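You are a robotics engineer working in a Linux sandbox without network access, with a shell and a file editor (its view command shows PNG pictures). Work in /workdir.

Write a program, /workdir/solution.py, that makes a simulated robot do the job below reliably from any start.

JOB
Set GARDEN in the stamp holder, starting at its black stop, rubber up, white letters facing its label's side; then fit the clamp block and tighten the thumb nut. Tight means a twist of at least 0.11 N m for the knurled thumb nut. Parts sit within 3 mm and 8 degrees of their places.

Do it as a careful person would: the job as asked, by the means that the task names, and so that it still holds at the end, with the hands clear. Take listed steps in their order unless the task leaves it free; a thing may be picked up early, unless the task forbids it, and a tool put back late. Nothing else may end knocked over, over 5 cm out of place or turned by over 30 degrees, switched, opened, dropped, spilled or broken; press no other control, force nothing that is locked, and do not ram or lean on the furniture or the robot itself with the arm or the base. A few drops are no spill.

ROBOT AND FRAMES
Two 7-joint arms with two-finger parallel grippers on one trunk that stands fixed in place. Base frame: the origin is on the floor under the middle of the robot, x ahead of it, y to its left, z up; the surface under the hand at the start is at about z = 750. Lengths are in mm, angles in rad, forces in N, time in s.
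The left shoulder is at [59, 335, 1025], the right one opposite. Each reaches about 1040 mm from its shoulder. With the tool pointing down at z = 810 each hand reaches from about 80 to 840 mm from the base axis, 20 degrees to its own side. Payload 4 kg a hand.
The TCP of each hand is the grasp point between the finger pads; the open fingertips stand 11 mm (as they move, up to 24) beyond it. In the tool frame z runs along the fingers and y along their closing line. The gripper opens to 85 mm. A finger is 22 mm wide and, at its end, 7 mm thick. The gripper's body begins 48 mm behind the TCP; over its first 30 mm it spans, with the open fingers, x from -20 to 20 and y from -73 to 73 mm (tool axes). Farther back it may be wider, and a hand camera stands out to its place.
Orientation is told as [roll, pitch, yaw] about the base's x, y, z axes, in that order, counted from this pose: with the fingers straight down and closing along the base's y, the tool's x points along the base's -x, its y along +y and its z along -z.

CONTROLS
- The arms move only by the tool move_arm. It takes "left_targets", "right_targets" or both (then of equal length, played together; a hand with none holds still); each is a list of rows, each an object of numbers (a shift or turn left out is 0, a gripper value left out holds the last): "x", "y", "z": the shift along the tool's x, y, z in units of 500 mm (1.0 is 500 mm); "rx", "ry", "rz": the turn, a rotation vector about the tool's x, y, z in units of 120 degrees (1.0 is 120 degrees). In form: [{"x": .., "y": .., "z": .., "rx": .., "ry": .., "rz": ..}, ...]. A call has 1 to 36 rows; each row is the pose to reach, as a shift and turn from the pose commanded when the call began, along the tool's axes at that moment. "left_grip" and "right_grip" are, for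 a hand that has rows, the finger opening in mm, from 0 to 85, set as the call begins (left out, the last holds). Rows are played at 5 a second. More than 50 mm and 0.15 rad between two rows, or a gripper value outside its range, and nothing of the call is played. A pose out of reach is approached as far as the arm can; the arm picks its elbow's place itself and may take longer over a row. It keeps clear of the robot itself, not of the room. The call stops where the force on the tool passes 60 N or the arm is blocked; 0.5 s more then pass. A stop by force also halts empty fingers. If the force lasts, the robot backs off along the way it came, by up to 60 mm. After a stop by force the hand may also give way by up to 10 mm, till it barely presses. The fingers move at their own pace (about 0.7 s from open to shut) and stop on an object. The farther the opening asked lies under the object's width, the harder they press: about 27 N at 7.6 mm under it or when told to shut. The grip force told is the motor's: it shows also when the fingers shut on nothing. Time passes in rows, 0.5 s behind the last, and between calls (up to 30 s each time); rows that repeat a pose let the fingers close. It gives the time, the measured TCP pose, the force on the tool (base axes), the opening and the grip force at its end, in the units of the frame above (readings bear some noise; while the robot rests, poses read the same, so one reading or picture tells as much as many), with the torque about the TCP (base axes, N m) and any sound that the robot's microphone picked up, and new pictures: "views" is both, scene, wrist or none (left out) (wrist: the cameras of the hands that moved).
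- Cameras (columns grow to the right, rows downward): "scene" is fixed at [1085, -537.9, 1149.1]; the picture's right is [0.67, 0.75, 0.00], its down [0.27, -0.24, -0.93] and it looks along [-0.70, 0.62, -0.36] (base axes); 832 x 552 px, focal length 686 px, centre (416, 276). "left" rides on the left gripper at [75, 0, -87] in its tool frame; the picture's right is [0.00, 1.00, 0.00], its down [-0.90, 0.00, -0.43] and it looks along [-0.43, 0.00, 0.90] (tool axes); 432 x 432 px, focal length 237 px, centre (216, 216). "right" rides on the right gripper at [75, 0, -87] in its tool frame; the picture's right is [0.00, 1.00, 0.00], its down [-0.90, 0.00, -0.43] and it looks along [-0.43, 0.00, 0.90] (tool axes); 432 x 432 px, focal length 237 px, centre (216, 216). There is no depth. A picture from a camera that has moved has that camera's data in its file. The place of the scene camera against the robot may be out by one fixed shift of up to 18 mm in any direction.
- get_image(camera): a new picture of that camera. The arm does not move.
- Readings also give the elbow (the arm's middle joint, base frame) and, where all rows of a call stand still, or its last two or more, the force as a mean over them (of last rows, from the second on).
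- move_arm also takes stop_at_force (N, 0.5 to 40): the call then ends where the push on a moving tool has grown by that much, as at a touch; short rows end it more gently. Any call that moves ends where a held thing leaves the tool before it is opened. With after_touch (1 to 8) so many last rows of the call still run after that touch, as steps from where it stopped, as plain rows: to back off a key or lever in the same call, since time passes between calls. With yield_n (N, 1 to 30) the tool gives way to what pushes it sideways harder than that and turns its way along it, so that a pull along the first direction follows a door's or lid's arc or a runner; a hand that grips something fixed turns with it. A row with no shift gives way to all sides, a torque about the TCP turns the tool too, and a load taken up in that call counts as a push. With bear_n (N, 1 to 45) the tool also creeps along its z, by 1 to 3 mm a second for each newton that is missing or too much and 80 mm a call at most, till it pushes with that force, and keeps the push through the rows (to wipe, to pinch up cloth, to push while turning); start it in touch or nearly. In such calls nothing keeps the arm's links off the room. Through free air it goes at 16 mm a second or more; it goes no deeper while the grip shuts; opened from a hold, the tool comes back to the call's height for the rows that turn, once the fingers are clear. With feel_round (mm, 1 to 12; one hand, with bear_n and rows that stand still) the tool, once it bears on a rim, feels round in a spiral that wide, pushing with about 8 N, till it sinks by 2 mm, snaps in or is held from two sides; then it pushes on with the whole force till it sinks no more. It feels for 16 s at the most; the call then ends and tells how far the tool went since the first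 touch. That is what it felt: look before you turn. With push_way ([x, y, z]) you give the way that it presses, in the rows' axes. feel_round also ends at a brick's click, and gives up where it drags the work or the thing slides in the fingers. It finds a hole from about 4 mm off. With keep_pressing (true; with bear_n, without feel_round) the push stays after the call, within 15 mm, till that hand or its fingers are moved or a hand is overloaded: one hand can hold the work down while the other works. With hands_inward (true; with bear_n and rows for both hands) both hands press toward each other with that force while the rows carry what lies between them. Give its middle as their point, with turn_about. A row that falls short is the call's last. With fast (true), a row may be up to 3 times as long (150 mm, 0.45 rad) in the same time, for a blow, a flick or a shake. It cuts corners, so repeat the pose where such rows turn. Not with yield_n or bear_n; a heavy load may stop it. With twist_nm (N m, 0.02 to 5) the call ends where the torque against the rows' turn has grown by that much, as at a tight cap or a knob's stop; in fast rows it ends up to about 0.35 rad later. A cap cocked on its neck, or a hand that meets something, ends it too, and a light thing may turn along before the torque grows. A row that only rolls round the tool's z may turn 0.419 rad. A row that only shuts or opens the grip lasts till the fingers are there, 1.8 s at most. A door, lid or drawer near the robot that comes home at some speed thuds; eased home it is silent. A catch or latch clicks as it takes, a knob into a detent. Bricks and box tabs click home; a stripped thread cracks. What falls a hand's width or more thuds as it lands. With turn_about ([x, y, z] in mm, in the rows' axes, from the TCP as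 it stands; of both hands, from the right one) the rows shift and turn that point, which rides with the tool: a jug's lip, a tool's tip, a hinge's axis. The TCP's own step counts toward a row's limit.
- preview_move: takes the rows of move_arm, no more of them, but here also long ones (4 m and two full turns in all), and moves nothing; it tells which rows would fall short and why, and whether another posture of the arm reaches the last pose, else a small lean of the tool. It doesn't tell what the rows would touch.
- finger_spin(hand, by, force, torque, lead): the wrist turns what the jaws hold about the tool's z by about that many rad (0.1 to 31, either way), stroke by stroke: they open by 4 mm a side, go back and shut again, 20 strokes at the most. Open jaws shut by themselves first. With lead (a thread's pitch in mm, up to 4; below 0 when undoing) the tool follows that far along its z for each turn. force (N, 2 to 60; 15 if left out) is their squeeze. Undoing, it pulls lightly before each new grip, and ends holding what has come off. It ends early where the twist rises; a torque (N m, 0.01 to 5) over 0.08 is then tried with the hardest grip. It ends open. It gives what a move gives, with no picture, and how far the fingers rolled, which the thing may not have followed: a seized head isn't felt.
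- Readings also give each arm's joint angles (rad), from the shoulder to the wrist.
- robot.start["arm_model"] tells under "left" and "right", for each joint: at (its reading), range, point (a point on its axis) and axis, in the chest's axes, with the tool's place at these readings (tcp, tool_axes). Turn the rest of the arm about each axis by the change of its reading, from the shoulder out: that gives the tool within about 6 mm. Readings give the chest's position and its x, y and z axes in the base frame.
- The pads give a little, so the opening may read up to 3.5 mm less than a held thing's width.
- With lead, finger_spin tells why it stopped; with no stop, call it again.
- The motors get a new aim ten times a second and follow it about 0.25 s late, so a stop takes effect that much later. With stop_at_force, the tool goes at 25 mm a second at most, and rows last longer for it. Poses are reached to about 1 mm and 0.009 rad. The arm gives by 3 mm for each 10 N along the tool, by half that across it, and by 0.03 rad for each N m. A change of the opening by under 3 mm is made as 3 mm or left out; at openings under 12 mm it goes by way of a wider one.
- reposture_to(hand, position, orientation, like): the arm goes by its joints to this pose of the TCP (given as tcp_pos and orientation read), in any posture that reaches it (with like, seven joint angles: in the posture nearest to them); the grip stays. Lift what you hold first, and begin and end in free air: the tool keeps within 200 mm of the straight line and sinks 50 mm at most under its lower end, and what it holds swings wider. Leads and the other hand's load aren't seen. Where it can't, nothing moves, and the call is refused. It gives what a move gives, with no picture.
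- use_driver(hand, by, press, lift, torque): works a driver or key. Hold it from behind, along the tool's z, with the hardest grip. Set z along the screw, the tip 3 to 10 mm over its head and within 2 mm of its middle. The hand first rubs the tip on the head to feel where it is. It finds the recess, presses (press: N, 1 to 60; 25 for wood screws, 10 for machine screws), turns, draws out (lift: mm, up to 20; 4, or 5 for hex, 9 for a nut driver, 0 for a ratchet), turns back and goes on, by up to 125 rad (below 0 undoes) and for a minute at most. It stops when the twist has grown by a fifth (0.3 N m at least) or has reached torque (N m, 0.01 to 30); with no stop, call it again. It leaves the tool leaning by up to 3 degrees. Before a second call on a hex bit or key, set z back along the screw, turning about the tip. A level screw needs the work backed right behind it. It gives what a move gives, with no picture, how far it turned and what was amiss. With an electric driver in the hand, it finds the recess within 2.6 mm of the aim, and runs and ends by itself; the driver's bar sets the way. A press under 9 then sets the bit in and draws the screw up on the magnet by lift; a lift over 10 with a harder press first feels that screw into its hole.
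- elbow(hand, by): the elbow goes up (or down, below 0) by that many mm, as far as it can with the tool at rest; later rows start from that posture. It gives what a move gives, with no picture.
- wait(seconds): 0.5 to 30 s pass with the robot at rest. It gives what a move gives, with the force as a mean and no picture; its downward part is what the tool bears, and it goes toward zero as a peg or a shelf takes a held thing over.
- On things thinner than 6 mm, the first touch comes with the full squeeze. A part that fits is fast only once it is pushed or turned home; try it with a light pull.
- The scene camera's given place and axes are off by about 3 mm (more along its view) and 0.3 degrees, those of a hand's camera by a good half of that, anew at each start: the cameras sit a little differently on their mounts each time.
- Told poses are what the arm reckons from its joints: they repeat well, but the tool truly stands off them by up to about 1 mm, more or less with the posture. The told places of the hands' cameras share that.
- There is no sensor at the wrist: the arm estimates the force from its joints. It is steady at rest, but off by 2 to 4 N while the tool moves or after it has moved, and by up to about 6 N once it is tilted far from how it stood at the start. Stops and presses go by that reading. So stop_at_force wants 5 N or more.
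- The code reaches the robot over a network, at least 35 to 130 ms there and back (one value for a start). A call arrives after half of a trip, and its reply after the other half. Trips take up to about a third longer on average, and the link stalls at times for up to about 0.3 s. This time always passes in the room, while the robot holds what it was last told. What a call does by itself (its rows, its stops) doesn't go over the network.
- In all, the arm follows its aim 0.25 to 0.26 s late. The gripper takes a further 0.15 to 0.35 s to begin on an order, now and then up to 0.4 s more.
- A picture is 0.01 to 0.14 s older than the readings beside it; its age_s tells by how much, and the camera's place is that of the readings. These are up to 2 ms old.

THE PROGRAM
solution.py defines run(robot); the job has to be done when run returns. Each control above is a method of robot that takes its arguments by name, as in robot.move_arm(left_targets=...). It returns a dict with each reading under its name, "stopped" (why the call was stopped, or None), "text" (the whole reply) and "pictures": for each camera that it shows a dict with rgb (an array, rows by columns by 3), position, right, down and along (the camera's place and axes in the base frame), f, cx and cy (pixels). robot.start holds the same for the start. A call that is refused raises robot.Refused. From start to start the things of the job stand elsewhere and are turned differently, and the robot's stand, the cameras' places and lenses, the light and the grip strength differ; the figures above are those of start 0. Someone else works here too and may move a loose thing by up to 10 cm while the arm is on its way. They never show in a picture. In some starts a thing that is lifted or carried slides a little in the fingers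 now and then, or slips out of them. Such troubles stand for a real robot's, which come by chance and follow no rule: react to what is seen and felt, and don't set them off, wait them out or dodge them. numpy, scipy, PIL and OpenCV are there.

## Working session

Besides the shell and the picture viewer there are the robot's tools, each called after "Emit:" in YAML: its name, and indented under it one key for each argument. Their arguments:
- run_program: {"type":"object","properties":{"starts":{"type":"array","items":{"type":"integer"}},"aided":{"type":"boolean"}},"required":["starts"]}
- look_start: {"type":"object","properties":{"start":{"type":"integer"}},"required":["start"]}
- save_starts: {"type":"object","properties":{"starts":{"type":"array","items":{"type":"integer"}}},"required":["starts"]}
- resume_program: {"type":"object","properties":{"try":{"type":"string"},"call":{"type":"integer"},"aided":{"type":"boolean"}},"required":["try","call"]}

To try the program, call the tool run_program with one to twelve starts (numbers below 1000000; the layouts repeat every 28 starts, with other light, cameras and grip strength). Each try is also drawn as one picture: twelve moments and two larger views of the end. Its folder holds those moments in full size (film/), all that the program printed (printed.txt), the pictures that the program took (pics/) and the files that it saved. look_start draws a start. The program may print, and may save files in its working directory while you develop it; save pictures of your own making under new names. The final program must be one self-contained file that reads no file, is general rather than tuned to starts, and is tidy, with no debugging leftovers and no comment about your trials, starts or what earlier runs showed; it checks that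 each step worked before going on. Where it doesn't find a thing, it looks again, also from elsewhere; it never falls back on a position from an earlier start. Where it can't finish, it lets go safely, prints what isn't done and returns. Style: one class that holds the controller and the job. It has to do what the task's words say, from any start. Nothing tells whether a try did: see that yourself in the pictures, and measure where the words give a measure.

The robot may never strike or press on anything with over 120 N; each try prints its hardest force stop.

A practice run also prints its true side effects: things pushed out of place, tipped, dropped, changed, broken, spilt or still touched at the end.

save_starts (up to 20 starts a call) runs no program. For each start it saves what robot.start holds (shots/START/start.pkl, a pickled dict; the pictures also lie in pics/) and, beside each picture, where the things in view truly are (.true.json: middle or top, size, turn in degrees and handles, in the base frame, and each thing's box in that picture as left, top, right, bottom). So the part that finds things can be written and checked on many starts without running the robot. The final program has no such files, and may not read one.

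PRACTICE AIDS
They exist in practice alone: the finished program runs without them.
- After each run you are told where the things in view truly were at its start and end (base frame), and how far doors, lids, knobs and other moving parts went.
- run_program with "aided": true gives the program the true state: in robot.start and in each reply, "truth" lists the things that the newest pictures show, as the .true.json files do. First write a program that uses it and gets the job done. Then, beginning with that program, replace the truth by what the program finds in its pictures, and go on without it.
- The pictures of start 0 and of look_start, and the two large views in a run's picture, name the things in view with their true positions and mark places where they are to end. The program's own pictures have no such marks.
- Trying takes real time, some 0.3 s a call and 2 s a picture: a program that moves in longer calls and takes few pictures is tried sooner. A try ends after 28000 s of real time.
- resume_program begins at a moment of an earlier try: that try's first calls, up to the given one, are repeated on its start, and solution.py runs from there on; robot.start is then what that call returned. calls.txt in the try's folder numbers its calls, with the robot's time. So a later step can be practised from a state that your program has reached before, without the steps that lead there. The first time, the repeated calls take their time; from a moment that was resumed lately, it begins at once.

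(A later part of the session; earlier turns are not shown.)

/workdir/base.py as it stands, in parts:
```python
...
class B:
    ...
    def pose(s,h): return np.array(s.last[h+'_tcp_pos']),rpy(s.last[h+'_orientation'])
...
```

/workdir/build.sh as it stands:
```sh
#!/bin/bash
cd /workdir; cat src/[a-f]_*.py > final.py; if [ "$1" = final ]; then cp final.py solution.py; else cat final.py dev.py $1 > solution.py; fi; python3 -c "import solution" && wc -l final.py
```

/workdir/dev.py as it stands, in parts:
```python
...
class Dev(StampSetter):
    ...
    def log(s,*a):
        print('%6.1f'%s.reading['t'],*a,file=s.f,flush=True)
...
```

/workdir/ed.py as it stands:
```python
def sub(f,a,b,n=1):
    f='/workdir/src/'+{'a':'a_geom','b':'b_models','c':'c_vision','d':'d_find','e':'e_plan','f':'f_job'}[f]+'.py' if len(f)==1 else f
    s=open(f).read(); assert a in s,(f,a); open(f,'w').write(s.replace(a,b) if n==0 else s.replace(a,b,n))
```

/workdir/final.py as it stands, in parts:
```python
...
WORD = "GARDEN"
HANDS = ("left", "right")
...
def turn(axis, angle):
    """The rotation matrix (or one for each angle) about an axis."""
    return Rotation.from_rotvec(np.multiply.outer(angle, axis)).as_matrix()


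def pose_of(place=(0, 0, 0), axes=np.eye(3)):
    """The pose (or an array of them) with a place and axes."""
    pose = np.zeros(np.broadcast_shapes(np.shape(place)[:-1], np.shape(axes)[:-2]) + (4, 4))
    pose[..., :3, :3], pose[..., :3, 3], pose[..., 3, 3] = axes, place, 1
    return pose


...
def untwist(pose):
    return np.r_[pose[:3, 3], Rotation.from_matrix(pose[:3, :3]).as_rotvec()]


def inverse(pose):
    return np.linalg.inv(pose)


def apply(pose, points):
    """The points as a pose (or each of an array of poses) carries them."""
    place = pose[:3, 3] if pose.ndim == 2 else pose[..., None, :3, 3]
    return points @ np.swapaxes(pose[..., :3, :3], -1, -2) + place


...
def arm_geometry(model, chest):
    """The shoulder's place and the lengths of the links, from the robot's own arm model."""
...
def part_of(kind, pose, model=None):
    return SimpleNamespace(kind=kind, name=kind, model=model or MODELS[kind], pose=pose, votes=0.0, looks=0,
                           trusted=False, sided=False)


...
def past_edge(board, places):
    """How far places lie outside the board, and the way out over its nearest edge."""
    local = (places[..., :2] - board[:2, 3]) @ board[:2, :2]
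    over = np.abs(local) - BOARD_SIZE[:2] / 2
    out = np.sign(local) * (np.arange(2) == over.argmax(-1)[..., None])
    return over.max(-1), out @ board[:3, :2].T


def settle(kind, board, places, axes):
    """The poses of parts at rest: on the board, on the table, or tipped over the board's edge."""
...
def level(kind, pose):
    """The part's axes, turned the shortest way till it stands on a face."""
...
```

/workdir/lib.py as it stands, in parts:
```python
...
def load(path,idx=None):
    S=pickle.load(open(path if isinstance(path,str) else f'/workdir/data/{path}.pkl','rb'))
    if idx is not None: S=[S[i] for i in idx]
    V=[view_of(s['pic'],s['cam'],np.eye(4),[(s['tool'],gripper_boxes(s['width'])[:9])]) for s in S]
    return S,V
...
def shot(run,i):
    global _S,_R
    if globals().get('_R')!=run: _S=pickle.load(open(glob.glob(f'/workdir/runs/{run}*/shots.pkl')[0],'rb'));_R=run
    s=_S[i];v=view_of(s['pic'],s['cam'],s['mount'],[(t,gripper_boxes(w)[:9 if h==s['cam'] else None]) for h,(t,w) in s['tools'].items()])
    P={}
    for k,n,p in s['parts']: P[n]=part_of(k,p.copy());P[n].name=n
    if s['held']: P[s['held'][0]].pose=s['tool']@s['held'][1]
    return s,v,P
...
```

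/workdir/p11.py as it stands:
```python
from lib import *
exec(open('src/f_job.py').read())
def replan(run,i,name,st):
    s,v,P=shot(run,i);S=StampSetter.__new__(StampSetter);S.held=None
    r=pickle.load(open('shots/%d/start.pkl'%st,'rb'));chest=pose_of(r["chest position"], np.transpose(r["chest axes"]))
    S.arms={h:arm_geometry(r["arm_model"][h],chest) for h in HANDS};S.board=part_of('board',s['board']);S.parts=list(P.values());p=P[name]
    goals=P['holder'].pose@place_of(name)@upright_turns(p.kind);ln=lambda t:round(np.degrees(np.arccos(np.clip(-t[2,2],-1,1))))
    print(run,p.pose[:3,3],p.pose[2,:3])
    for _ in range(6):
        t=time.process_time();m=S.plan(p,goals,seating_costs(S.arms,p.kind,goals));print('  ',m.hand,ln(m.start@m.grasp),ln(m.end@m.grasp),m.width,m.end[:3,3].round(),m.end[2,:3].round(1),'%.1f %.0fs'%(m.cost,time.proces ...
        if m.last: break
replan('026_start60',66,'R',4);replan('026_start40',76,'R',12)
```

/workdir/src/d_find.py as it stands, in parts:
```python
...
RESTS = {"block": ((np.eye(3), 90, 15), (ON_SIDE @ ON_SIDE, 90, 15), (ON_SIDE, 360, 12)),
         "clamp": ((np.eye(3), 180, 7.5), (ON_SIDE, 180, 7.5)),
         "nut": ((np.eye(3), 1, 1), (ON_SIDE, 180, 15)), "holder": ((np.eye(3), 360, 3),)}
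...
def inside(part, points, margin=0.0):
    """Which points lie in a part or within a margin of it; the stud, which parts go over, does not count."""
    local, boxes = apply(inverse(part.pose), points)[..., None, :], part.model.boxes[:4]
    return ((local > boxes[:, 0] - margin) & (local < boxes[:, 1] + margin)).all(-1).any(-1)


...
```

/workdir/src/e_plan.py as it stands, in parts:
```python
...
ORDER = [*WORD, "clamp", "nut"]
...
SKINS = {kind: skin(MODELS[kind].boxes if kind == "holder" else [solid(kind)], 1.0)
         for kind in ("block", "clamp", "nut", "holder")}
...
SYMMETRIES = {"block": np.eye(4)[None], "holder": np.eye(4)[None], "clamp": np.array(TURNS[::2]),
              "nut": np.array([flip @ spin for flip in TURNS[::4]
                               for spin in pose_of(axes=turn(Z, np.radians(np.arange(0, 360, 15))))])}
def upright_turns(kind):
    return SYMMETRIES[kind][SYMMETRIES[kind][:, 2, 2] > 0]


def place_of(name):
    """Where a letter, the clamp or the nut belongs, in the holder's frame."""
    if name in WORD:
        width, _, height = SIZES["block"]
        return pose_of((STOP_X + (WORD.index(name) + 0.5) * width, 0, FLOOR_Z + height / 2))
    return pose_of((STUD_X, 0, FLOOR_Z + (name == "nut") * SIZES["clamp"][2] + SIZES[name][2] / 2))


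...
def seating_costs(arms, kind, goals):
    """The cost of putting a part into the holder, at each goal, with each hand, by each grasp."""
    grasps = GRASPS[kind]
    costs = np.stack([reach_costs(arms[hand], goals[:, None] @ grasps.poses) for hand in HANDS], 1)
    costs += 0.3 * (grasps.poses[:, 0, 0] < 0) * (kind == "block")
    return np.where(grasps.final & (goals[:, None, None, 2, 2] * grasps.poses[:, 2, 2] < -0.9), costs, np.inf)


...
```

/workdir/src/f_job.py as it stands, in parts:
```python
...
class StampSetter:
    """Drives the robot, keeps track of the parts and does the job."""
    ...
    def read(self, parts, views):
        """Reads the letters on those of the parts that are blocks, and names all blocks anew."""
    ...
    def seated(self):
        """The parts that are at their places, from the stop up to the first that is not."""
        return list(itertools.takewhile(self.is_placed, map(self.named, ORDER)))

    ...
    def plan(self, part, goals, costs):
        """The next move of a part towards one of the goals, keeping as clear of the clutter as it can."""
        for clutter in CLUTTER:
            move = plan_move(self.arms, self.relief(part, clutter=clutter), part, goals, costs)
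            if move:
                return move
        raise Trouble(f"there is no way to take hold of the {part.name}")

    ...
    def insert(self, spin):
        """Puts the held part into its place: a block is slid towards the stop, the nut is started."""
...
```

```bash
cd /workdir; export OMP_NUM_THREADS=1; python3 - <<'EOF'
from ed import sub
sub('e','leans=(0, 15, 35)):','leans=(0, 15, 25, 35)):')
EOF
cat p1.py | head -30; python3 p11.py
```

```text
from lib import *
import os
arms=pickle.load(open('arms.pkl','rb'))
for a in arms.values(): a.shunned=[]
L=pickle.load(open('data/layouts.pk','rb'))
print({k:(len(g.poses),g.final.sum()) for k,g in GRASPS.items()},len(STEADYING.poses),[len(x) for x in gripper_skin(19.8)])

yaw=lambda p:round(np.degrees(np.arctan2(p[1,0],p[0,0])))
lean=lambda t:round(np.degrees(np.arccos(np.clip(-t[2,2],-1,1))))
for s in map(int,sys.argv[1:]) if sys.argv[1:] else range(28):
    T=true_parts(L[s]);t0=time.time()
    B=T.pop('board').pose if 'board' in T else pose_of((650,60,754.5),turn(Z,-np.pi/2))
    F={n:p for k,p,n in pickle.load(open(f'data/found{s}.pk','rb'))[2]} if os.path.exists(f'data/found{s}.pk') else {}
    for n,p in T.items():
        if p.tilt and n in F and np.linalg.norm((F[n]-p.pose)[:3,3])<5: p.pose=F[n]
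        else:
            a=p.pose[:3,:3]
            if p.tilt>80: a=a@(turn(Y,np.pi/2) if p.kind=='block' else ON_SIDE)
            p.pose=settle(p.kind,B,p.pose[None,:2,3],a[None])[0]
    H=T['holder'];out=[]
    rel=relief_of(B,[p for p in T.values() if p is not H]);last=relief_of(B,[T[n] for n in 'OST' if n in T])
    ok=np.isfinite(work_costs(arms,rel,H.pose[None],22)[0]+tightening_costs(arms,last,H.pose[None],22).min())
    if not ok:
        G,c=work_poses(arms,rel,last,H)
        m=plan_move(arms,rel,H,G,grasp_costs(arms,rel,GRASPS['holder'],G)+c[:,None,None])
        if m is None: print(s,'NO HOLDER MOVE',np.isfinite(c).sum());continue
        out.append(f'H{H.pose[:2,3].round()}{yaw(H.pose)}>{m.end[:2,3].round()}{yaw(m.end)} {m.hand[0]}{lean(m.end@m.grasp)} x{(m.grasp@[0,0,22,1])[0]:.0f} c{m.cost:.1f} n{np.isfinite(c).sum()}');H.pose=m.end
    for n in ORDER:
        if n not in T: continue
        p=T[n];o=n[:2]+':'
026_start60 [ 735.54 -141.44  766.48] [ 0. -0. -1.]
   right 15 15 20.0 [ 565. -140.  776.] [ 0.  0. -1.] 8.4 6s
   left 55 35 20.0 [535.  20. 769.] [-1. -0.  0.] 6.1 6s
   left 35 55 20.0 [ 535. -100.  776.] [0. 0. 1.] 3.0 6s
   right 0 0 20.0 [ 665. -133.  789.] [0. 0. 1.] 0.0 0s
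026_start40 [830.55 -72.32 759.96] [-1. -0.  0.]
   right 25 25 33.0 [558.  35. 769.] [-1. -0.  0.] 6.7 6s
   left 35 55 20.0 [552. -55. 776.] [0. 0. 1.] 3.1 6s
   right 0 0 20.0 [649. -86. 789.] [ 0. -0.  1.] 0.0 0s
```

```bash
cd /workdir; export OMP_NUM_THREADS=1; sed -i 's/relief_of(B,\(\[[^]]*\]\))/relief_of(B,\1,45)/g' p1.py; cat > p12.py <<'EOF'
from lib import *
exec(open('src/f_job.py').read())
rng=np.random.default_rng(int(sys.argv[1]));r=pickle.load(open('shots/12/start.pkl','rb'));chest=pose_of(r["chest position"], np.transpose(r["chest axes"]))
runs=sorted(p.split('/')[-1] for p in glob.glob('runs/02[14]_*'));t0=time.time();n=0;bad=0
while time.time()-t0<540:
    run=runs[rng.integers(len(runs))];shot(run,0);import lib;i=rng.integers(14,len(lib._S)-4);s,v,P=shot(run,i)
    if s['held']: continue
    for rep in range(4):
        S=StampSetter.__new__(StampSetter);S.held=None;S.arms={h:arm_geometry(r["arm_model"][h],chest) for h in HANDS};S.board=part_of('board',s['board']);S.parts=list(P.values())
        k=len(S.seated())
        if k==8: break
        p=P[ORDER[k]];old=p.pose;H=P['holder'].pose
        while True:
            rest=RESTS[p.kind][rng.integers(len(RESTS[p.kind]))][0];ax=turn(Z,rng.uniform(0,6.3))@rest
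            mode=rng.integers(3)
            if mode==0: xy=apply(S.board.pose,np.array([rng.uniform(-380,380),rng.uniform(-200,200),0]))[:2]
            else: xy=apply(H,np.array([rng.uniform(-130,130),rng.choice([-1,1])*rng.uniform(30,55),0]))[:2]
            p.pose=settle(p.kind,S.board.pose,xy[None],ax[None])[0];pts=apply(p.pose,SKINS[p.kind][::7])
            if xy[0]>S.board.pose[0,3]-145 and not any(inside(o,pts,0.7).any() for o in S.parts if o is not p): break
        goals=H@place_of(p.name)@upright_turns(p.kind);n+=1
        try: S.plan(p,goals,seating_costs(S.arms,p.kind,goals))
        except Trouble:
            bad+=1;near=sorted((round(float(np.linalg.norm((o.pose-p.pose)[:2,3]))),o.name) for o in S.parts if o is not p and o.kind!='holder')[:2]
            print(run,i,p.name,p.pose[:3,3].round(),'up',p.pose[2,:3].round(1),'in holder',(inverse(H)@p.pose)[:2,3].round(),'edge %.0f'%past_edge(S.board.pose,xy)[0],near,flush=True)
        p.pose=old
print(n,bad)
EOF
python3 p12.py 1 & python3 p12.py 2; wait
```

```text
024_start35 87 D [689. -39. 769.] up [0. 1. 0.] in holder [-62. -43.] edge -29 [(43, 'A'), (46, 'G')]
021_start8 30 E [ 718. -149.  769.] up [0. 1. 0.] in holder [-72. -40.] edge -3 [(40, 'G'), (41, 'A')]
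024_start48 51 clamp [ 737. -181.  760.] up [0. 1. 0.] in holder [47. 52.] edge 28 [(59, 'N'), (71, 'E')]
021_start8 60 nut [669. -21. 770.] up [0. 1. 0.] in holder [ 64. -31.] edge -54 [(31, 'clamp'), (54, 'N')]
024_start35 17 G [685.  -5. 776.] up [0. 0. 1.] in holder [-29. -38.] edge -32 [(56, 'R'), (142, 'E')]
021_start3 47 R [613.  98. 776.] up [0. 0. 1.] in holder [-116.   33.] edge -101 [(39, 'E'), (49, 'G')]
024_start48 21 A [ 723. -183.  766.] up [0. 0. 1.] in holder [46. 39.] edge 14 [(132, 'G'), (168, 'O')]
024_start35 108 clamp [694.  13. 768.] up [0. 0. 1.] in holder [-10. -46.] edge -23 [(47, 'D'), (47, 'E')]
124 5
024_start44 30 G [694.  17. 769.] up [0. 1. 0.] in holder [ -6. -42.] edge -19 [(59, 'clamp'), (120, 'N')]
148 4
```

```bash
cd /workdir; export OMP_NUM_THREADS=1; python3 - <<'EOF'
from ed import sub
sub('e','''    """The poses that a part may be taken for, and their costs: a tipped one also counts as half righted."""
    tilt = untwist(pose_of(axes=level(part.kind, part.pose) @ part.pose[:3, :3].T))[3:]
    shares = np.array([0, 0.5] if np.linalg.norm(tilt) > 0.1 else [0])
    pivot = pose_of(apply(part.pose, part.model.boxes[0].mean(0)))
    poses = pivot @ pose_of(axes=turn(tilt, shares)) @ inverse(pivot) @ part.pose
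    turns = upright_turns(part.kind) if part.sided else SYMMETRIES[part.kind]
    return (poses[:, None] @ turns).reshape(-1, 4, 4), 2 * shares.repeat(len(turns))
''','''    """The poses that a part may be taken for, and their costs.

    The closing fingers square it up, so it may count as a little turned or, if it is tipped, as half righted.
    """
    tilt = untwist(pose_of(axes=level(part.kind, part.pose) @ part.pose[:3, :3].T))[3:]
    ways = [(0 * Z, 0)] + [(tilt / 2, 1)] * int(np.linalg.norm(tilt) > 0.1)
    ways += [(0.3 * Z, 5), (-0.3 * Z, 5)] * (part.kind != "holder")
    rotations, costs = map(np.array, zip(*ways))
    pivot = pose_of(apply(part.pose, part.model.boxes[0].mean(0)))
    poses = pivot @ pose_of(axes=Rotation.from_rotvec(rotations).as_matrix()) @ inverse(pivot) @ part.pose
    turns = upright_turns(part.kind) if part.sided else SYMMETRIES[part.kind]
    return (poses[:, None] @ turns).reshape(-1, 4, 4), costs.repeat(len(turns))
''')
EOF
python3 p12.py 1 & python3 p12.py 2; wait
```

```text
024_start48 51 clamp [ 737. -181.  760.] up [0. 1. 0.] in holder [47. 52.] edge 28 [(59, 'N'), (71, 'E')]
021_start8 60 nut [669. -21. 770.] up [0. 1. 0.] in holder [ 64. -31.] edge -54 [(31, 'clamp'), (54, 'N')]
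024_start35 108 clamp [694.  13. 768.] up [0. 0. 1.] in holder [-10. -46.] edge -23 [(47, 'D'), (47, 'E')]
140 3
132 0
```

```bash
cd /workdir; export OMP_NUM_THREADS=1; (timeout 560 python3 p1.py $(seq 0 13) & timeout 560 python3 p1.py $(seq 14 27); wait) 2>&1 | cut -c1-200 > /tmp/p1.out; wc -l /tmp/p1.out; grep -ciE "no |none|error" /tmp/p1.out; head -5 /tmp/p1.out; ./build.sh; cp -r src bak/src_027
```

```text
12 /tmp/p1.out
2
{'block': (384, np.int64(2)), 'clamp': (288, np.int64(2)), 'nut': (192, np.int64(2)), 'holder': (192, np.int64(2))} 8 [528, 394]
Traceback (most recent call last):
  File "/workdir/p1.py", line 21, in <module>
    rel=relief_of(B,[p for p in T.values() if p is not H],45);last=relief_of(B,[T[n] for n in 'OST' if n in T])
                                                                   ~~~~~~~~~^^^^^^^^^^^^^^^^^^^^^^^^^^^^^^^^^^^
1675 final.py
```

```bash
cd /workdir; export OMP_NUM_THREADS=1; sed -i "s/if n in T\])/if n in T],45)/" p1.py; grep -o "relief_of([^;]*" p1.py | cut -c1-90; (timeout 560 python3 p1.py $(seq 0 13) & timeout 560 python3 p1.py $(seq 14 27); wait) 2>&1 | cut -c1-200 > /tmp/p1.out; wc -l /tmp/p1.out; grep -ciE "no |none|error" /tmp/p1.out; sed -n 3,6p /tmp/p1.out
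```

```text
relief_of(B,[p for p in T.values() if p is not H],45)
relief_of(B,[T[n] for n in 'OST' if n in T],45)
relief_of(B,[q for q in T.values() if q is not p],45),p,G,seating_costs(arms,p.kind,G))
30 /tmp/p1.out
0
15 H[721. -62.]173>[615. -90.]106 r15 x-12 c3.6 n328 G:r1.2 A:l15/15r0.5 R:l15/15r0.6 D:r0.0 E:l35/35r55/35r1.0 N:l0.6 cl:l0.2 nu:r-0.0 24s
16 H[620.  53.]8>[656.  48.]60 l0 x-12 c2.5 n588 G:l15/15r35/55l0.0 A:l0.0 R:l0.0 D:l0.3 E:l0.0 N:l0.0 cl:r31/35l0.1 nu:l0.2 25s
17 H[712. 114.]-53>[660.  46.]-90 l15 x-0 c2.2 n600 G:r15/15l35/55l0.0 A:l0.0 R:l0.0 D:r0/0l0.0 E:r0/0l0.1 N:l0.8 cl:r29/35r0.3 nu:r0.3 39s
18 G:l0.1 A:l0.0 R:l15/15l0.0 D:l0.5 E:l0/0l0.0 N:l0.0 cl:l0.2 nu:l0.0 13s
```

Emit:
run_program:
  starts: [30,32,37,39,52,53,55]
  aided: true

```text
start 30: the program ran to its end; ended at 625 s after 219 calls; force stops 0; side effects: none; picture: runs/027_start30/film.png
truly, at the start (base frame, mm): stamp holder middle [624.0, 99.0, 779.0], turned -175.0 degrees; letter g block middle [486.0, -111.0, 775.0], turned 111.0 degrees; letter a block middle [566.0, 239.0, 775.0], turned 88.0 degrees; letter r block middle [533.0, 394.0, 775.0], turned -54.0 degrees; letter d block middle [539.0, -135.0, 775.0], turned 68.0 degrees; letter e block middle [695.0, 193.0, 775.0], turned 99.0 degrees; letter n block middle [664.0, 237.0, 775.0], turned 61.0 degrees; clamp block middle [516.0, 203.0, 767.0], turned -109.0 degrees; knurled thumb nut middle [494.0, 13.0, 765.0], turned -64.0 degrees; letter s block middle [581.0, 371.0, 775.0], turned -86.0 degrees; green craft board middle [590.0, 136.0, 754.0], turned -90.0 degrees; letter o block middle [580.0, -34.0, 775.0], turned -86.0 degrees; pen cap middle [749.0, 440.0, 756.0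], turned -88.0 degrees; letter t block middle [645.0, -104.0, 775.0], turned -83.0 degrees; black journal pen middle [747.0, 494.0, 755.0], turned -88.0 degrees; meadow sticker photo middle [816.0, 523.0, 751.0], turned -90.0 degrees
truly, at the end (base frame, mm): stamp holder middle [603.0, 102.0, 779.0], turned -115.0 degrees; letter g block middle [636.0, 173.0, 789.0], turned -115.0 degrees; letter a block middle [628.0, 155.0, 789.0], turned -114.0 degrees; letter r block middle [619.0, 137.0, 789.0], turned -114.0 degrees; letter d block middle [611.0, 119.0, 789.0], turned -115.0 degrees; letter e block middle [603.0, 100.0, 789.0], turned -115.0 degrees; letter n block middle [594.0, 82.0, 789.0], turned -115.0 degrees; clamp block middle [577.0, 43.0, 781.0], turned 65.0 degrees; knurled thumb nut middle [576.0, 43.0, 796.0], turned 125.0 degrees; letter s block middle [581.0, 371.0, 775.0], turned -86.0 degrees
truly, parts that move: bead page marker turns from -100 (shut) to 100 (open) degrees: 0.4 at the start, 0.4 to 0.4 on the way, 0.4 at the end; bead page marker turns from -100 (shut) to 100 (open) degrees: 0.4 at the start, 0.4 to 0.4 on the way, 0.4 at the end; bead page marker turns from -100 (shut) to 100 (open) degrees: 0.4 at the start, 0.4 to 0.4 on the way, 0.4 at the end
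GARDEN is set and clamped, and the nut is tight.
hol Gl Al Rl Dl El Nl cll nul hol

start 32: the program ran to its end; ended at 877 s after 309 calls; force stops 0; side effects: none; picture: runs/027_start32/film.png
truly, at the start (base frame, mm): stamp holder middle [665.0, -108.0, 779.0], turned 92.0 degrees; letter g block middle [707.0, -299.0, 775.0], turned -164.0 degrees; letter a block middle [633.0, 223.0, 775.0], turned -179.0 degrees; letter r block middle [715.0, 43.0, 775.0], turned 27.0 degrees; letter d block middle [524.0, -242.0, 775.0], turned -54.0 degrees; letter e block middle [690.0, 219.0, 775.0], turned -98.0 degrees; letter n block middle [590.0, -72.0, 775.0], turned 16.0 degrees; clamp block middle [625.0, 53.0, 767.0], turned -148.0 degrees; knurled thumb nut middle [495.0, -48.0, 765.0], turned 112.0 degrees; letter o block middle [590.0, -210.0, 775.0], turned -86.0 degrees; letter s block middle [590.0, 195.0, 775.0], turned -86.0 degrees; letter t block middle [655.0, -280.0, 775.0], turned -83.0 degrees; green craft board middle [600.0, -40.0, 754.0], turned -90.0 degrees; pen cap middle [749.0, 290.0, 756.0], turned -88.0 degrees; curl of backing paper middle [816.0, 12.0, 753.0], its own corners [[845.0, 22.0, 750.0], [797.0, -15.0, 750.0], [797.0, -15.0, 756.0], [845.0, 22.0, 756.0]], 77% lying open; wide script tape roll middle [825.0, -301.0, 770.0], turned -121.0 degrees
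truly, at the end (base frame, mm): stamp holder middle [652.0, -84.0, 779.0], turned 99.0 degrees; letter g block middle [664.0, -163.0, 789.0], turned 99.0 degrees; letter a block middle [661.0, -143.0, 789.0], turned 99.0 degrees; letter r block middle [658.0, -123.0, 789.0], turned 99.0 degrees; letter d block middle [655.0, -103.0, 789.0], turned 99.0 degrees; letter e block middle [652.0, -84.0, 789.0], turned 99.0 degrees; letter n block middle [649.0, -64.0, 789.0], turned 99.0 degrees; clamp block middle [642.0, -20.0, 781.0], turned 99.0 degrees; knurled thumb nut middle [642.0, -20.0, 796.0], turned -29.0 degrees
truly, parts that move: bead page marker turns from -100 (shut) to 100 (open) degrees: 0.4 at the start, 0.4 to 0.4 on the way, 0.4 at the end; bead page marker turns from -100 (shut) to 100 (open) degrees: 0.4 at the start, 0.4 to 0.4 on the way, 0.4 at the end; bead page marker turns from -100 (shut) to 100 (open) degrees: 0.4 at the start, 0.4 to 0.4 on the way, 0.4 at the end
Looking again: the E is not in the fingers.
Looking again: the nut is not in the fingers.
GARDEN is set and clamped, and the nut is tight.
hor Gr Al Ar Rl Rr Dr El ! El Er Nr clr nur ! nur hor

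start 37: the program ran to its end; ended at 815 s after 282 calls; force stops 0; side effects: none; picture: runs/027_start37/film.png
truly, at the start (base frame, mm): stamp holder middle [751.0, 171.0, 779.0], turned -100.0 degrees; letter g block middle [564.0, -91.0, 775.0], turned 64.0 degrees; letter a block middle [759.0, 348.0, 775.0], turned 160.0 degrees; letter r block middle [687.0, -78.0, 775.0], turned -74.0 degrees; letter d block middle [585.0, -220.0, 775.0], turned -141.0 degrees; letter e block middle [568.0, 144.0, 775.0], turned -8.0 degrees; letter n block middle [735.0, 43.0, 775.0], turned -98.0 degrees; clamp block middle [668.0, -13.0, 767.0], turned -105.0 degrees; knurled thumb nut middle [588.0, 184.0, 765.0], turned 91.0 degrees; letter o block middle [640.0, -110.0, 775.0], turned -86.0 degrees; letter s block middle [640.0, 295.0, 775.0], turned -86.0 degrees; letter t block middle [705.0, -180.0, 775.0], turned -83.0 degrees; green craft board middle [650.0, 60.0, 754.0], turned -90.0 degrees; pen cap middle [799.0, 390.0, 756.0], turned -88.0 degrees; black journal pen middle [797.0, 444.0, 755.0], turned -88.0 degrees; wide script tape roll middle [875.0, -201.0, 770.0], turned -121.0 degrees
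truly, at the end (base frame, mm): stamp holder middle [638.0, 122.0, 779.0], turned -107.0 degrees; letter g block middle [662.0, 198.0, 789.0], turned -107.0 degrees; letter a block middle [656.0, 179.0, 789.0], turned -107.0 degrees; letter r block middle [649.0, 160.0, 789.0], turned -107.0 degrees; letter d block middle [644.0, 141.0, 789.0], turned -107.0 degrees; letter e block middle [638.0, 122.0, 789.0], turned -107.0 degrees; letter n block middle [632.0, 103.0, 789.0], turned -107.0 degrees; clamp block middle [618.0, 61.0, 781.0], turned 73.0 degrees; knurled thumb nut middle [618.0, 61.0, 796.0], turned 14.0 degrees; letter s block middle [640.0, 295.0, 775.0], turned -86.0 degrees
truly, parts that move: bead page marker turns from -100 (shut) to 100 (open) degrees: 0.4 at the start, 0.4 to 0.4 on the way, 0.4 at the end; bead page marker turns from -100 (shut) to 100 (open) degrees: 0.4 at the start, 0.4 to 0.4 on the way, 0.4 at the end; bead page marker turns from -100 (shut) to 100 (open) degrees: 0.4 at the start, 0.4 to 0.4 on the way, 0.4 at the end; squared page turns from 0 (shut) to 180 (open) degrees: 180 at the start, 180 to 180 on the way, 180 at the end; journal front cover turns from 0 (shut) to 180 (open) degrees: 180 at the start, 180 to 180 on the way, 180 at the end
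Looking again: the G has shifted in the fingers.
GARDEN is set and clamped, and the nut is tight.
hol Gl ! Gl Al Rr Rl Dr Dl El Nl Nl cll nul hol

start 39: the program ran to its end; ended at 813 s after 277 calls; force stops 0; side effects: none; picture: runs/027_start39/film.png
truly, at the start (base frame, mm): stamp holder middle [746.0, 217.0, 779.0], turned 166.0 degrees; letter g block middle [570.0, -134.0, 775.0], turned -168.0 degrees; letter a block middle [580.0, 293.0, 775.0], turned 96.0 degrees; letter r block middle [537.0, 22.0, 775.0], turned 71.0 degrees; letter d block middle [694.0, -73.0, 775.0], turned 113.0 degrees; letter e block middle [641.0, 46.0, 775.0], turned -106.0 degrees; letter n block middle [763.0, 15.0, 775.0], turned -69.0 degrees; clamp block middle [753.0, -109.0, 767.0], turned -87.0 degrees; knurled thumb nut middle [548.0, 151.0, 765.0], turned -55.0 degrees; letter s block middle [640.0, 295.0, 775.0], turned -86.0 degrees; letter o block middle [640.0, -110.0, 775.0], turned -86.0 degrees; green craft board middle [650.0, 60.0, 754.0], turned -90.0 degrees; letter t block middle [705.0, -180.0, 775.0], turned -83.0 degrees
truly, at the end (base frame, mm): stamp holder middle [691.0, 223.0, 779.0], turned 83.0 degrees; letter g block middle [681.0, 144.0, 789.0], turned 83.0 degrees; letter a block middle [684.0, 164.0, 789.0], turned 83.0 degrees; letter r block middle [686.0, 183.0, 789.0], turned 83.0 degrees; letter d block middle [689.0, 203.0, 789.0], turned 83.0 degrees; letter e block middle [691.0, 223.0, 789.0], turned 83.0 degrees; letter n block middle [693.0, 243.0, 789.0], turned 83.0 degrees; clamp block middle [698.0, 287.0, 781.0], turned -96.0 degrees; knurled thumb nut middle [699.0, 287.0, 796.0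], turned -114.0 degrees; letter s block middle [639.0, 295.0, 775.0], turned -86.0 degrees
truly, parts that move: bead page marker turns from -100 (shut) to 100 (open) degrees: 0.4 at the start, 0.4 to 0.4 on the way, 0.4 at the end; bead page marker turns from -100 (shut) to 100 (open) degrees: 0.4 at the start, 0.4 to 0.4 on the way, 0.4 at the end; bead page marker turns from -100 (shut) to 100 (open) degrees: 0.4 at the start, 0.4 to 0.4 on the way, 0.4 at the end
Looking again: the clamp is not where it was.
GARDEN is set and clamped, and the nut is tight.
hol Gl Al Rl Dr Dl El Nl Nl clr ! clr cll nul hor

start 52: the program ran to its end; ended at 910 s after 307 calls; force stops 0; side effects: none; picture: runs/027_start52/film.png
truly, at the start (base frame, mm): stamp holder middle [685.0, 142.0, 779.0], turned -170.0 degrees; letter g block middle [559.0, 66.0, 775.0], turned -20.0 degrees; letter a block middle [493.0, 353.0, 775.0], turned 154.0 degrees; letter r block middle [489.0, 228.0, 775.0], turned -72.0 degrees; letter d block middle [567.0, -122.0, 775.0], turned 13.0 degrees; letter e block middle [552.0, 258.0, 775.0], turned 99.0 degrees; letter n block middle [482.0, 272.0, 775.0], turned 116.0 degrees; clamp block middle [490.0, 138.0, 767.0], turned 179.0 degrees; knurled thumb nut middle [541.0, 347.0, 765.0], turned -13.0 degrees; letter s block middle [586.0, 380.0, 775.0], turned -87.0 degrees; pen cap middle [749.0, 440.0, 756.0], turned -88.0 degrees; black journal pen middle [747.0, 494.0, 755.0], turned -88.0 degrees; letter o block middle [583.0, -24.0, 775.0], turned -87.0 degrees; green craft board middle [594.0, 145.0, 754.0], turned -91.0 degrees; meadow sticker photo middle [816.0, 523.0, 751.0], turned -90.0 degrees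; letter t block middle [647.0, -95.0, 775.0], turned -84.0 degrees
truly, at the end (base frame, mm): stamp holder middle [649.0, 107.0, 779.0], turned -107.0 degrees; letter g block middle [673.0, 183.0, 789.0], turned -107.0 degrees; letter a block middle [667.0, 164.0, 789.0], turned -107.0 degrees; letter r block middle [661.0, 145.0, 789.0], turned -107.0 degrees; letter d block middle [655.0, 126.0, 789.0], turned -107.0 degrees; letter e block middle [649.0, 107.0, 789.0], turned -107.0 degrees; letter n block middle [644.0, 88.0, 789.0], turned -107.0 degrees; clamp block middle [631.0, 46.0, 781.0], turned -107.0 degrees; knurled thumb nut middle [630.0, 46.0, 796.0], turned 155.0 degrees; letter s block middle [586.0, 381.0, 775.0], turned -86.0 degrees
truly, parts that move: bead page marker turns from -100 (shut) to 100 (open) degrees: 0.4 at the start, 0.4 to 0.4 on the way, 0.4 at the end; bead page marker turns from -100 (shut) to 100 (open) degrees: 0.4 at the start, 0.4 to 0.4 on the way, 0.4 at the end; bead page marker turns from -100 (shut) to 100 (open) degrees: 0.4 at the start, 0.4 to 0.4 on the way, 0.4 at the end
Looking again: the holder is not in the fingers.
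Looking again: the holder is not in the fingers.
GARDEN is set and clamped, and the nut is tight.
hol ! hol ! Gl Al Rl Dl El Nl cll nul hol

start 53: the program ran to its end; ended at 650 s after 227 calls; force stops 0; side effects: none; picture: runs/027_start53/film.png
truly, at the start (base frame, mm): stamp holder middle [726.0, -8.0, 779.0], turned 17.0 degrees; letter g block middle [744.0, -165.0, 775.0], turned -134.0 degrees; letter a block middle [533.0, -119.0, 775.0], turned 77.0 degrees; letter r block middle [582.0, -26.0, 775.0], turned 170.0 degrees; letter d block middle [616.0, -356.0, 760.0], turned -177.0 degrees; letter e block middle [725.0, 87.0, 775.0], turned -138.0 degrees; letter n block middle [575.0, 160.0, 775.0], turned 31.0 degrees; clamp block middle [553.0, -306.0, 767.0], turned -132.0 degrees; knurled thumb nut middle [639.0, -274.0, 765.0], turned 123.0 degrees; letter s block middle [642.0, 195.0, 775.0], turned -87.0 degrees; green craft board middle [647.0, -40.0, 754.0], turned -91.0 degrees; letter o block middle [634.0, -209.0, 775.0], turned -87.0 degrees; letter t block middle [697.0, -281.0, 775.0], turned -84.0 degrees; pen cap middle [799.0, 290.0, 756.0], turned -88.0 degrees; black journal pen middle [797.0, 344.0, 755.0], turned -88.0 degrees
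truly, at the end (base frame, mm): stamp holder middle [653.0, -47.0, 779.0], turned 77.0 degrees; letter g block middle [635.0, -125.0, 789.0], turned 77.0 degrees; letter a block middle [640.0, -105.0, 789.0], turned 77.0 degrees; letter r block middle [644.0, -86.0, 789.0], turned 77.0 degrees; letter d block middle [648.0, -66.0, 789.0], turned 77.0 degrees; letter e block middle [653.0, -47.0, 789.0], turned 77.0 degrees; letter n block middle [657.0, -27.0, 789.0], turned 77.0 degrees; clamp block middle [667.0, 15.0, 781.0], turned -103.0 degrees; knurled thumb nut middle [667.0, 16.0, 796.0], turned 93.0 degrees
truly, parts that move: bead page marker turns from -100 (shut) to 100 (open) degrees: 0.4 at the start, 0.4 to 0.4 on the way, 0.4 at the end; bead page marker turns from -100 (shut) to 100 (open) degrees: 0.4 at the start, 0.4 to 0.4 on the way, 0.4 at the end; bead page marker turns from -100 (shut) to 100 (open) degrees: 0.4 at the start, 0.4 to 0.4 on the way, 0.4 at the end; checked page turns from 0 (shut) to 180 (open) degrees: -0 at the start, -0 to -0 on the way, -0 at the end
GARDEN is set and clamped, and the nut is tight.
hor Gr Ar Rr Dr Dl Dr El Nl clr nur hor

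start 55: the program ran to its end; ended at 1174 s after 405 calls; force stops 0; side effects: none; picture: runs/027_start55/film.png
truly, at the start (base frame, mm): stamp holder middle [697.0, 160.0, 779.0], turned 56.0 degrees; letter g block middle [537.0, -205.0, 775.0], turned -111.0 degrees; letter a block middle [675.0, 297.0, 775.0], turned 91.0 degrees; letter r block middle [499.0, 3.0, 775.0], turned -70.0 degrees; letter d block middle [585.0, 32.0, 775.0], turned 31.0 degrees; letter e block middle [549.0, 316.0, 775.0], turned 53.0 degrees; letter n block middle [490.0, 178.0, 775.0], turned 88.0 degrees; clamp block middle [724.0, -60.0, 765.0], turned 1.0 degrees; knurled thumb nut middle [507.0, 78.0, 765.0], turned -113.0 degrees; letter o block middle [588.0, -129.0, 775.0], turned -84.0 degrees; letter s block middle [575.0, 276.0, 775.0], turned -84.0 degrees; green craft board middle [593.0, 41.0, 754.0], turned -88.0 degrees; letter t block middle [655.0, -197.0, 775.0], turned -81.0 degrees
truly, at the end (base frame, mm): stamp holder middle [669.0, 152.0, 779.0], turned 77.0 degrees; letter g block middle [652.0, 74.0, 789.0], turned 77.0 degrees; letter a block middle [657.0, 93.0, 789.0], turned 77.0 degrees; letter r block middle [661.0, 113.0, 789.0], turned 77.0 degrees; letter d block middle [665.0, 132.0, 789.0], turned 77.0 degrees; letter e block middle [670.0, 152.0, 789.0], turned 77.0 degrees; letter n block middle [674.0, 171.0, 789.0], turned 77.0 degrees; clamp block middle [683.0, 213.0, 781.0], turned 77.0 degrees; knurled thumb nut middle [683.0, 214.0, 796.0], turned -82.0 degrees; letter s block middle [574.0, 276.0, 775.0], turned -84.0 degrees
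truly, parts that move: bead page marker turns from -100 (shut) to 100 (open) degrees: 0.4 at the start, 0.4 to 0.4 on the way, 0.4 at the end; bead page marker turns from -100 (shut) to 100 (open) degrees: 0.4 at the start, 0.4 to 0.4 on the way, 0.4 at the end; bead page marker turns from -100 (shut) to 100 (open) degrees: 0.4 at the start, 0.4 to 0.4 on the way, 0.4 at the end
Looking again: the G is not in the fingers.
Looking again: the G is not where it was.
Looking again: the G is not in the fingers.
Looking again: the G is not in the fingers.
GARDEN is set and clamped, and the nut is tight.
hol Gr ! Gl ! Gr Gl Gl ! Gr Gl ! Gl Gr Gl Al Rl Dl El Nl clr cll nul hor
```

```bash
cd /workdir; ./lg 027_start52 60 200 'TAKE|TROUBLE|play|holder' | sed 's/; the commanded.*//' | cut -c1-170 | head -16; echo; ./lg 027_start55 60 620 'TAKE|TROUBLE|left the| G \[|refit G' | sed 's/; the commanded.*//' | cut -c1-160 | head -30
```

```text
 61.8 holder [686.2 142. 778.6] up [-0. -0. 1.] m0.69 n415 c0.65 TRUTH d=[ 1.2 0. -0.4] yaw -169.8/-170.0 tilt 0
 61.8 TAKE holder left lean 0 0 w 44.0 to [647. 109. 779.] last True cost 1.9
 100.6 refit holder shot 10 m0.70 n128 moved [ 0.2 -0.2 -0.1] 0.001 TRUTH d=[ 0.9 0.2 -0.4] yaw -169.8/-170.0 tilt 0
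 103.9 play l 13 ok err [0.1 0.4 0.4] [0.002, 0.004, -0.001] F [1.1, 0.0, 0.1] w 57.2 
 105.7 play l 1 ok err [-0.2 -0.4 -0.5] [-0.004, -0.009, 0.002] F [-0.3, -0.1, 0.6] w 43.9 
 106.9 play l 5 SHORT err [ 0.2 0.3 10.7] [-0.0, 0.002, -0.002] F [-0.1, 1.1, 0.4] w 23.1 stopped in row 5 (left hand): the held thing left the tool
 106.9 TROUBLE the holder is not in the fingers 
 175.7 holder [686.5 141.2 778.5] up [-0. -0. 1.] m0.66 n433 c0.63 TRUTH d=[ 0.5 0.2 -0.5] yaw -170.0/-170.0 tilt 0
 175.7 TAKE holder left lean 0 0 w 44.0 to [647. 109. 779.] last True cost 1.9

 67.0 G [ 536.2 -204.6 775.4] up [0. 0. 1.] m0.62 n130 c0.52 sure 3.8 3.2 TRUTH d=[-0.8 0.4 0.4] yaw -111.7/-111.0 tilt 0
 67.0 TAKE holder left lean 0 0 w 44.0 to [673. 152. 779.] last True cost 1.1
 118.4 TAKE G right lean 0 0 w 20.0 to [552. -90. 776.] last False cost 2.0
 132.9 refit G shot 12 m0.67 n39 moved [ 0.5 -0.3 -0. ] -0.009 TRUTH d=[-1.2 0. 0.4] yaw -112.2/-111.0 tilt 0
 139.9 play r 5 SHORT err [-24.3 31.5 -0.3] [-0.004, 0.0, -0.225] F [-1.1, -0.8, 1.9] w 0.0 stopped in row 4 (right hand): the held thing left the tool
 139.9 TROUBLE the G is not in the fingers 
 200.0 G [ 540.1 -175. 775.5] up [0. 0. 1.] m0.57 n102 c0.46 sure 3.0 3.1 TRUTH d=[ 0.1 -0. 0.5] yaw -123.1/-122.0 tilt 0
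 200.0 TAKE G left lean 0 0 w 20.0 to [656. 72. 789.] last True cost 0.6
 239.2 refit G shot 25 m0.00 n39 moved [ 0. -0. 0.] -0.000 TRUTH d=[-78.9 30. 6.5] yaw -123.1/12.0 tilt 90
 239.2 TROUBLE the G is not where it was 
 281.4 G [ 619.5 -205.6 768.9] up [1. 0. 0.] m0.51 n249 c0.46 sure 4.1 1.5 TRUTH d=[ 0.5 -0.6 -0.1] yaw -79.1/12.0 tilt 90
 281.4 TAKE G right lean 0 0 w 20.0 to [640. -17. 769.] last False cost 5.0
 316.0 refit G shot 38 m0.62 n44 moved [-0. -0. 0.3] 0.000 TRUTH d=[ 0.2 -0.5 -0.1] yaw -67.8/12.0 tilt 90
 330.5 TAKE G left lean 55 35 w 20.0 to [576. 111. 776.] last False cost 3.0
 347.0 refit G shot 39 m0.64 n39 moved [-0. 0.2 -1. ] 0.000 TRUTH d=[ 0.6 1.1 -0. ] yaw 41.6/14.0 tilt 90
 364.6 TAKE G left lean 0 0 w 20.0 to [656. 73. 789.] last True cost 0.0
 367.3 refit G shot 40 m0.64 n39 moved [ 1. 0.6 -0. ] -0.023 TRUTH d=[-0.5 0.4 0.5] yaw 58.7/60.0 tilt 0
 373.1 play l 5 SHORT err [ 0.2 0.1 -0.3] [-0.0, 0.0, -0.0] F [0.3, 0.8, -0.7] w 0.0 stopped in row 5 (left hand): the held thing left the tool
 373.1 TROUBLE the G is not in the fingers 
 433.3 G [554.8 124.7 769. ] up [-0. -1. 0.] m0.64 n214 c0.57 sure 5.4 3.6 TRUTH d=[0.8 0.7 0. ] yaw 59.4/59.0 tilt 90
 433.3 TAKE G right lean 35 55 w 20.0 to [501. 259. 776.] last False cost 3.2
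 463.7 refit G shot 51 m0.68 n39 moved [-1.3 0. 0.2] -0.000 TRUTH d=[-0.1 -0.3 -0. ] yaw 58.2/59.0 tilt 90
 481.3 TAKE G left lean 0 0 w 20.0 to [657. 73. 789.] last True cost 0.2
 492.6 refit G shot 52 m0.70 n39 moved [-1.2 1.2 0. ] 0.010 TRUTH d=[0. 0.3 0.5] yaw -89.6/-90.0 tilt 0
 500.1 play l 21 SHORT err [ 117.9 -129.9 0.1] [0.001, -0.007, 2.023] F [1.1, 1.6, 0.9] w 0.0 stopped in row 7 (left hand): the held thing left the tool
 500.1 TROUBLE the G is not in the fingers 
 556.0 G [523.9 244.9 769. ] up [1. 0. 0.] m0.60 n126 c0.50 sure 3.7 1.6 TRUTH d=[-0.1 0.9 -0. ] yaw -128.5/15.0 tilt 90
 556.0 TAKE G left lean 15 15 w 20.0 to [501. 259. 769.] last False cost 4.9
 593.0 refit G shot 65 m0.67 n44 moved [-0.1 0.8 1. ] -0.000 TRUTH d=[ 0.7 1.8 -0.1] yaw -155.8/15.0 tilt 90
 608.1 TAKE G right lean 55 35 w 20.0 to [535. 130. 776.] last False cost 2.9
```

View /workdir/runs/027_start52/film.png

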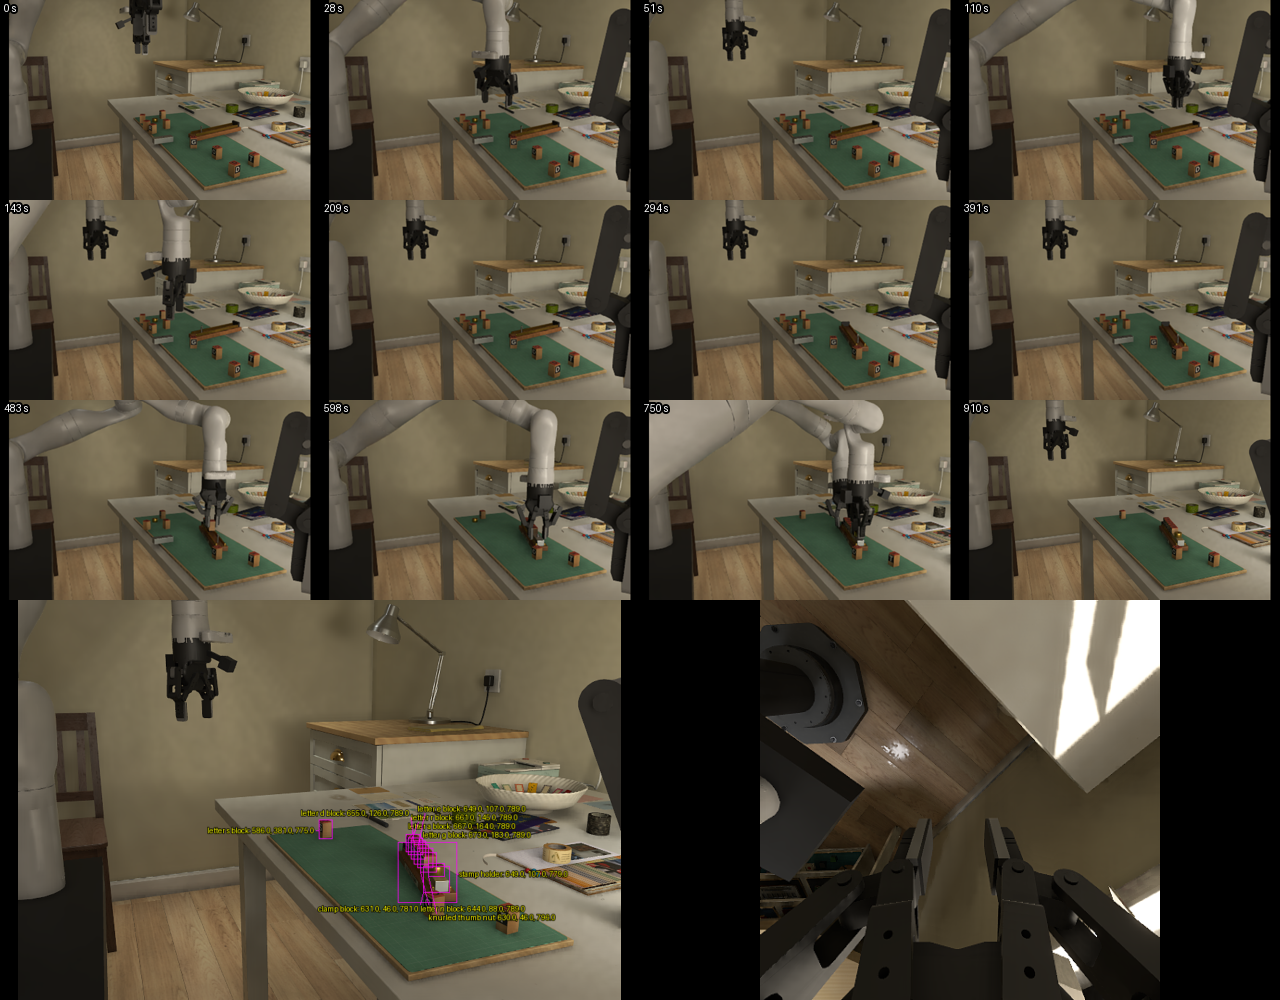

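```bash
cd /workdir; ./lg 027_start52 175.8 300 'TAKE|TROUBLE|play|holder' | sed 's/; the commanded.*//' | cut -c1-170 | head -12; cat > /tmp/fin.py <<'EOF'
import sys; sys.path.insert(0,'/workdir')
from lib import *
import re
for d in sorted(glob.glob('/workdir/runs/%s_*'%sys.argv[1])):
    S=pickle.load(open(d+'/shots.pkl','rb'));T=S[-1]['truth'];H=pose_of(T['holder']['centre'],turn(Z,np.radians(T['holder']['yaw'])))
    e=np.array([apply(inverse(H),np.array(T[n]['centre']))-place_of(n)[:3,3] for n in ORDER])
    a=[(T[n]['yaw']-T['holder']['yaw']+180)%360-180 for n in WORD]
    L=open(d+'/log.txt').read();sp=[l for l in L.split('\n') if ' spin ' in l]
    print(d[-10:],'x',e[:,0].round(1),'max yz',abs(e[:,1:]).max(0).round(1),'yaw',max(map(abs,a)),'spins',''.join('T' if 'rose to the torque' in l else '.' for l in sp),'feel',L.count('felt'))
print(sp[-1][:420])
EOF
python3 /tmp/fin.py 027
```

```text
 213.7 refit holder shot 23 m0.71 n128 moved [ 0.1 0.1 -0.1] 0.001 TRUTH d=[ 0.5 0. -0.6] yaw -169.9/-170.0 tilt 0
 217.0 play l 13 ok err [0.4 0.2 0.2] [0.002, 0.0, -0.001] F [0.4, -0.1, 0.0] w 57.2 
 218.8 play l 1 ok err [-0. -0.4 -0.4] [0.002, 0.001, -0.002] F [-0.2, -0.5, -0.1] w 43.9 
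 222.9 play l 8 SHORT err [-0.4 -0.5 -0.7] [-0.005, 0.004, -0.005] F [0.5, 0.0, -0.4] w 33.3 stopped in row 8 (left hand): the held thing left the tool
 222.9 TROUBLE the holder is not in the fingers 
 262.3 holder [648. 104. 778.9] up [-0. -0. 1.] m0.01 n447 c0.01 TRUTH d=[ 0. 0. -0.1] yaw -107.3/-107.0 tilt 0
27_start30 x [2.2 1.9 2.  1.7 2.3 2.4 0.9 1.3] max yz [1.4 0.5] yaw 1.0 spins ....TTT feel 0
27_start32 x [0.6 0.8 1.  1.3 0.5 0.7 1.2 1.2] max yz [0.5 0.5] yaw 0.0 spins ....TTT feel 0
27_start37 x [0.8 0.7 0.9 0.6 0.5 0.4 0.6 0.6] max yz [1.3 0.5] yaw 0.0 spins ....TTT feel 0
27_start39 x [0.9 1.1 0.2 0.4 0.5 0.6 0.8 0.9] max yz [0.9 0.5] yaw 0.0 spins ....TTT feel 0
27_start52 x [ 0.8  0.7  0.7  0.6  0.5  0.1 -0.   0.3] max yz [0.8 0.5] yaw 0.0 spins ....TTT feel 0
27_start53 x [ 0.5  1.1  0.5  0.9  0.5  0.9 -0.   0.9] max yz [0.6 0.5] yaw 0.0 spins ....TT. feel 0
27_start55 x [ 0.7  0.3  0.7  0.1  0.7  0.1 -1.  -0. ] max yz [1.6 0.5] yaw 0.0 spins ....TTT feel 0
1150.7   spin [684.0, 214.4, 816.8] [0.5, -1.0, 1.3] [0.02, 0.2, -0.06] fingers rolled: 0.017 | strokes: 2 | stopped: the twist at the wrist rose to the torque asked for
```

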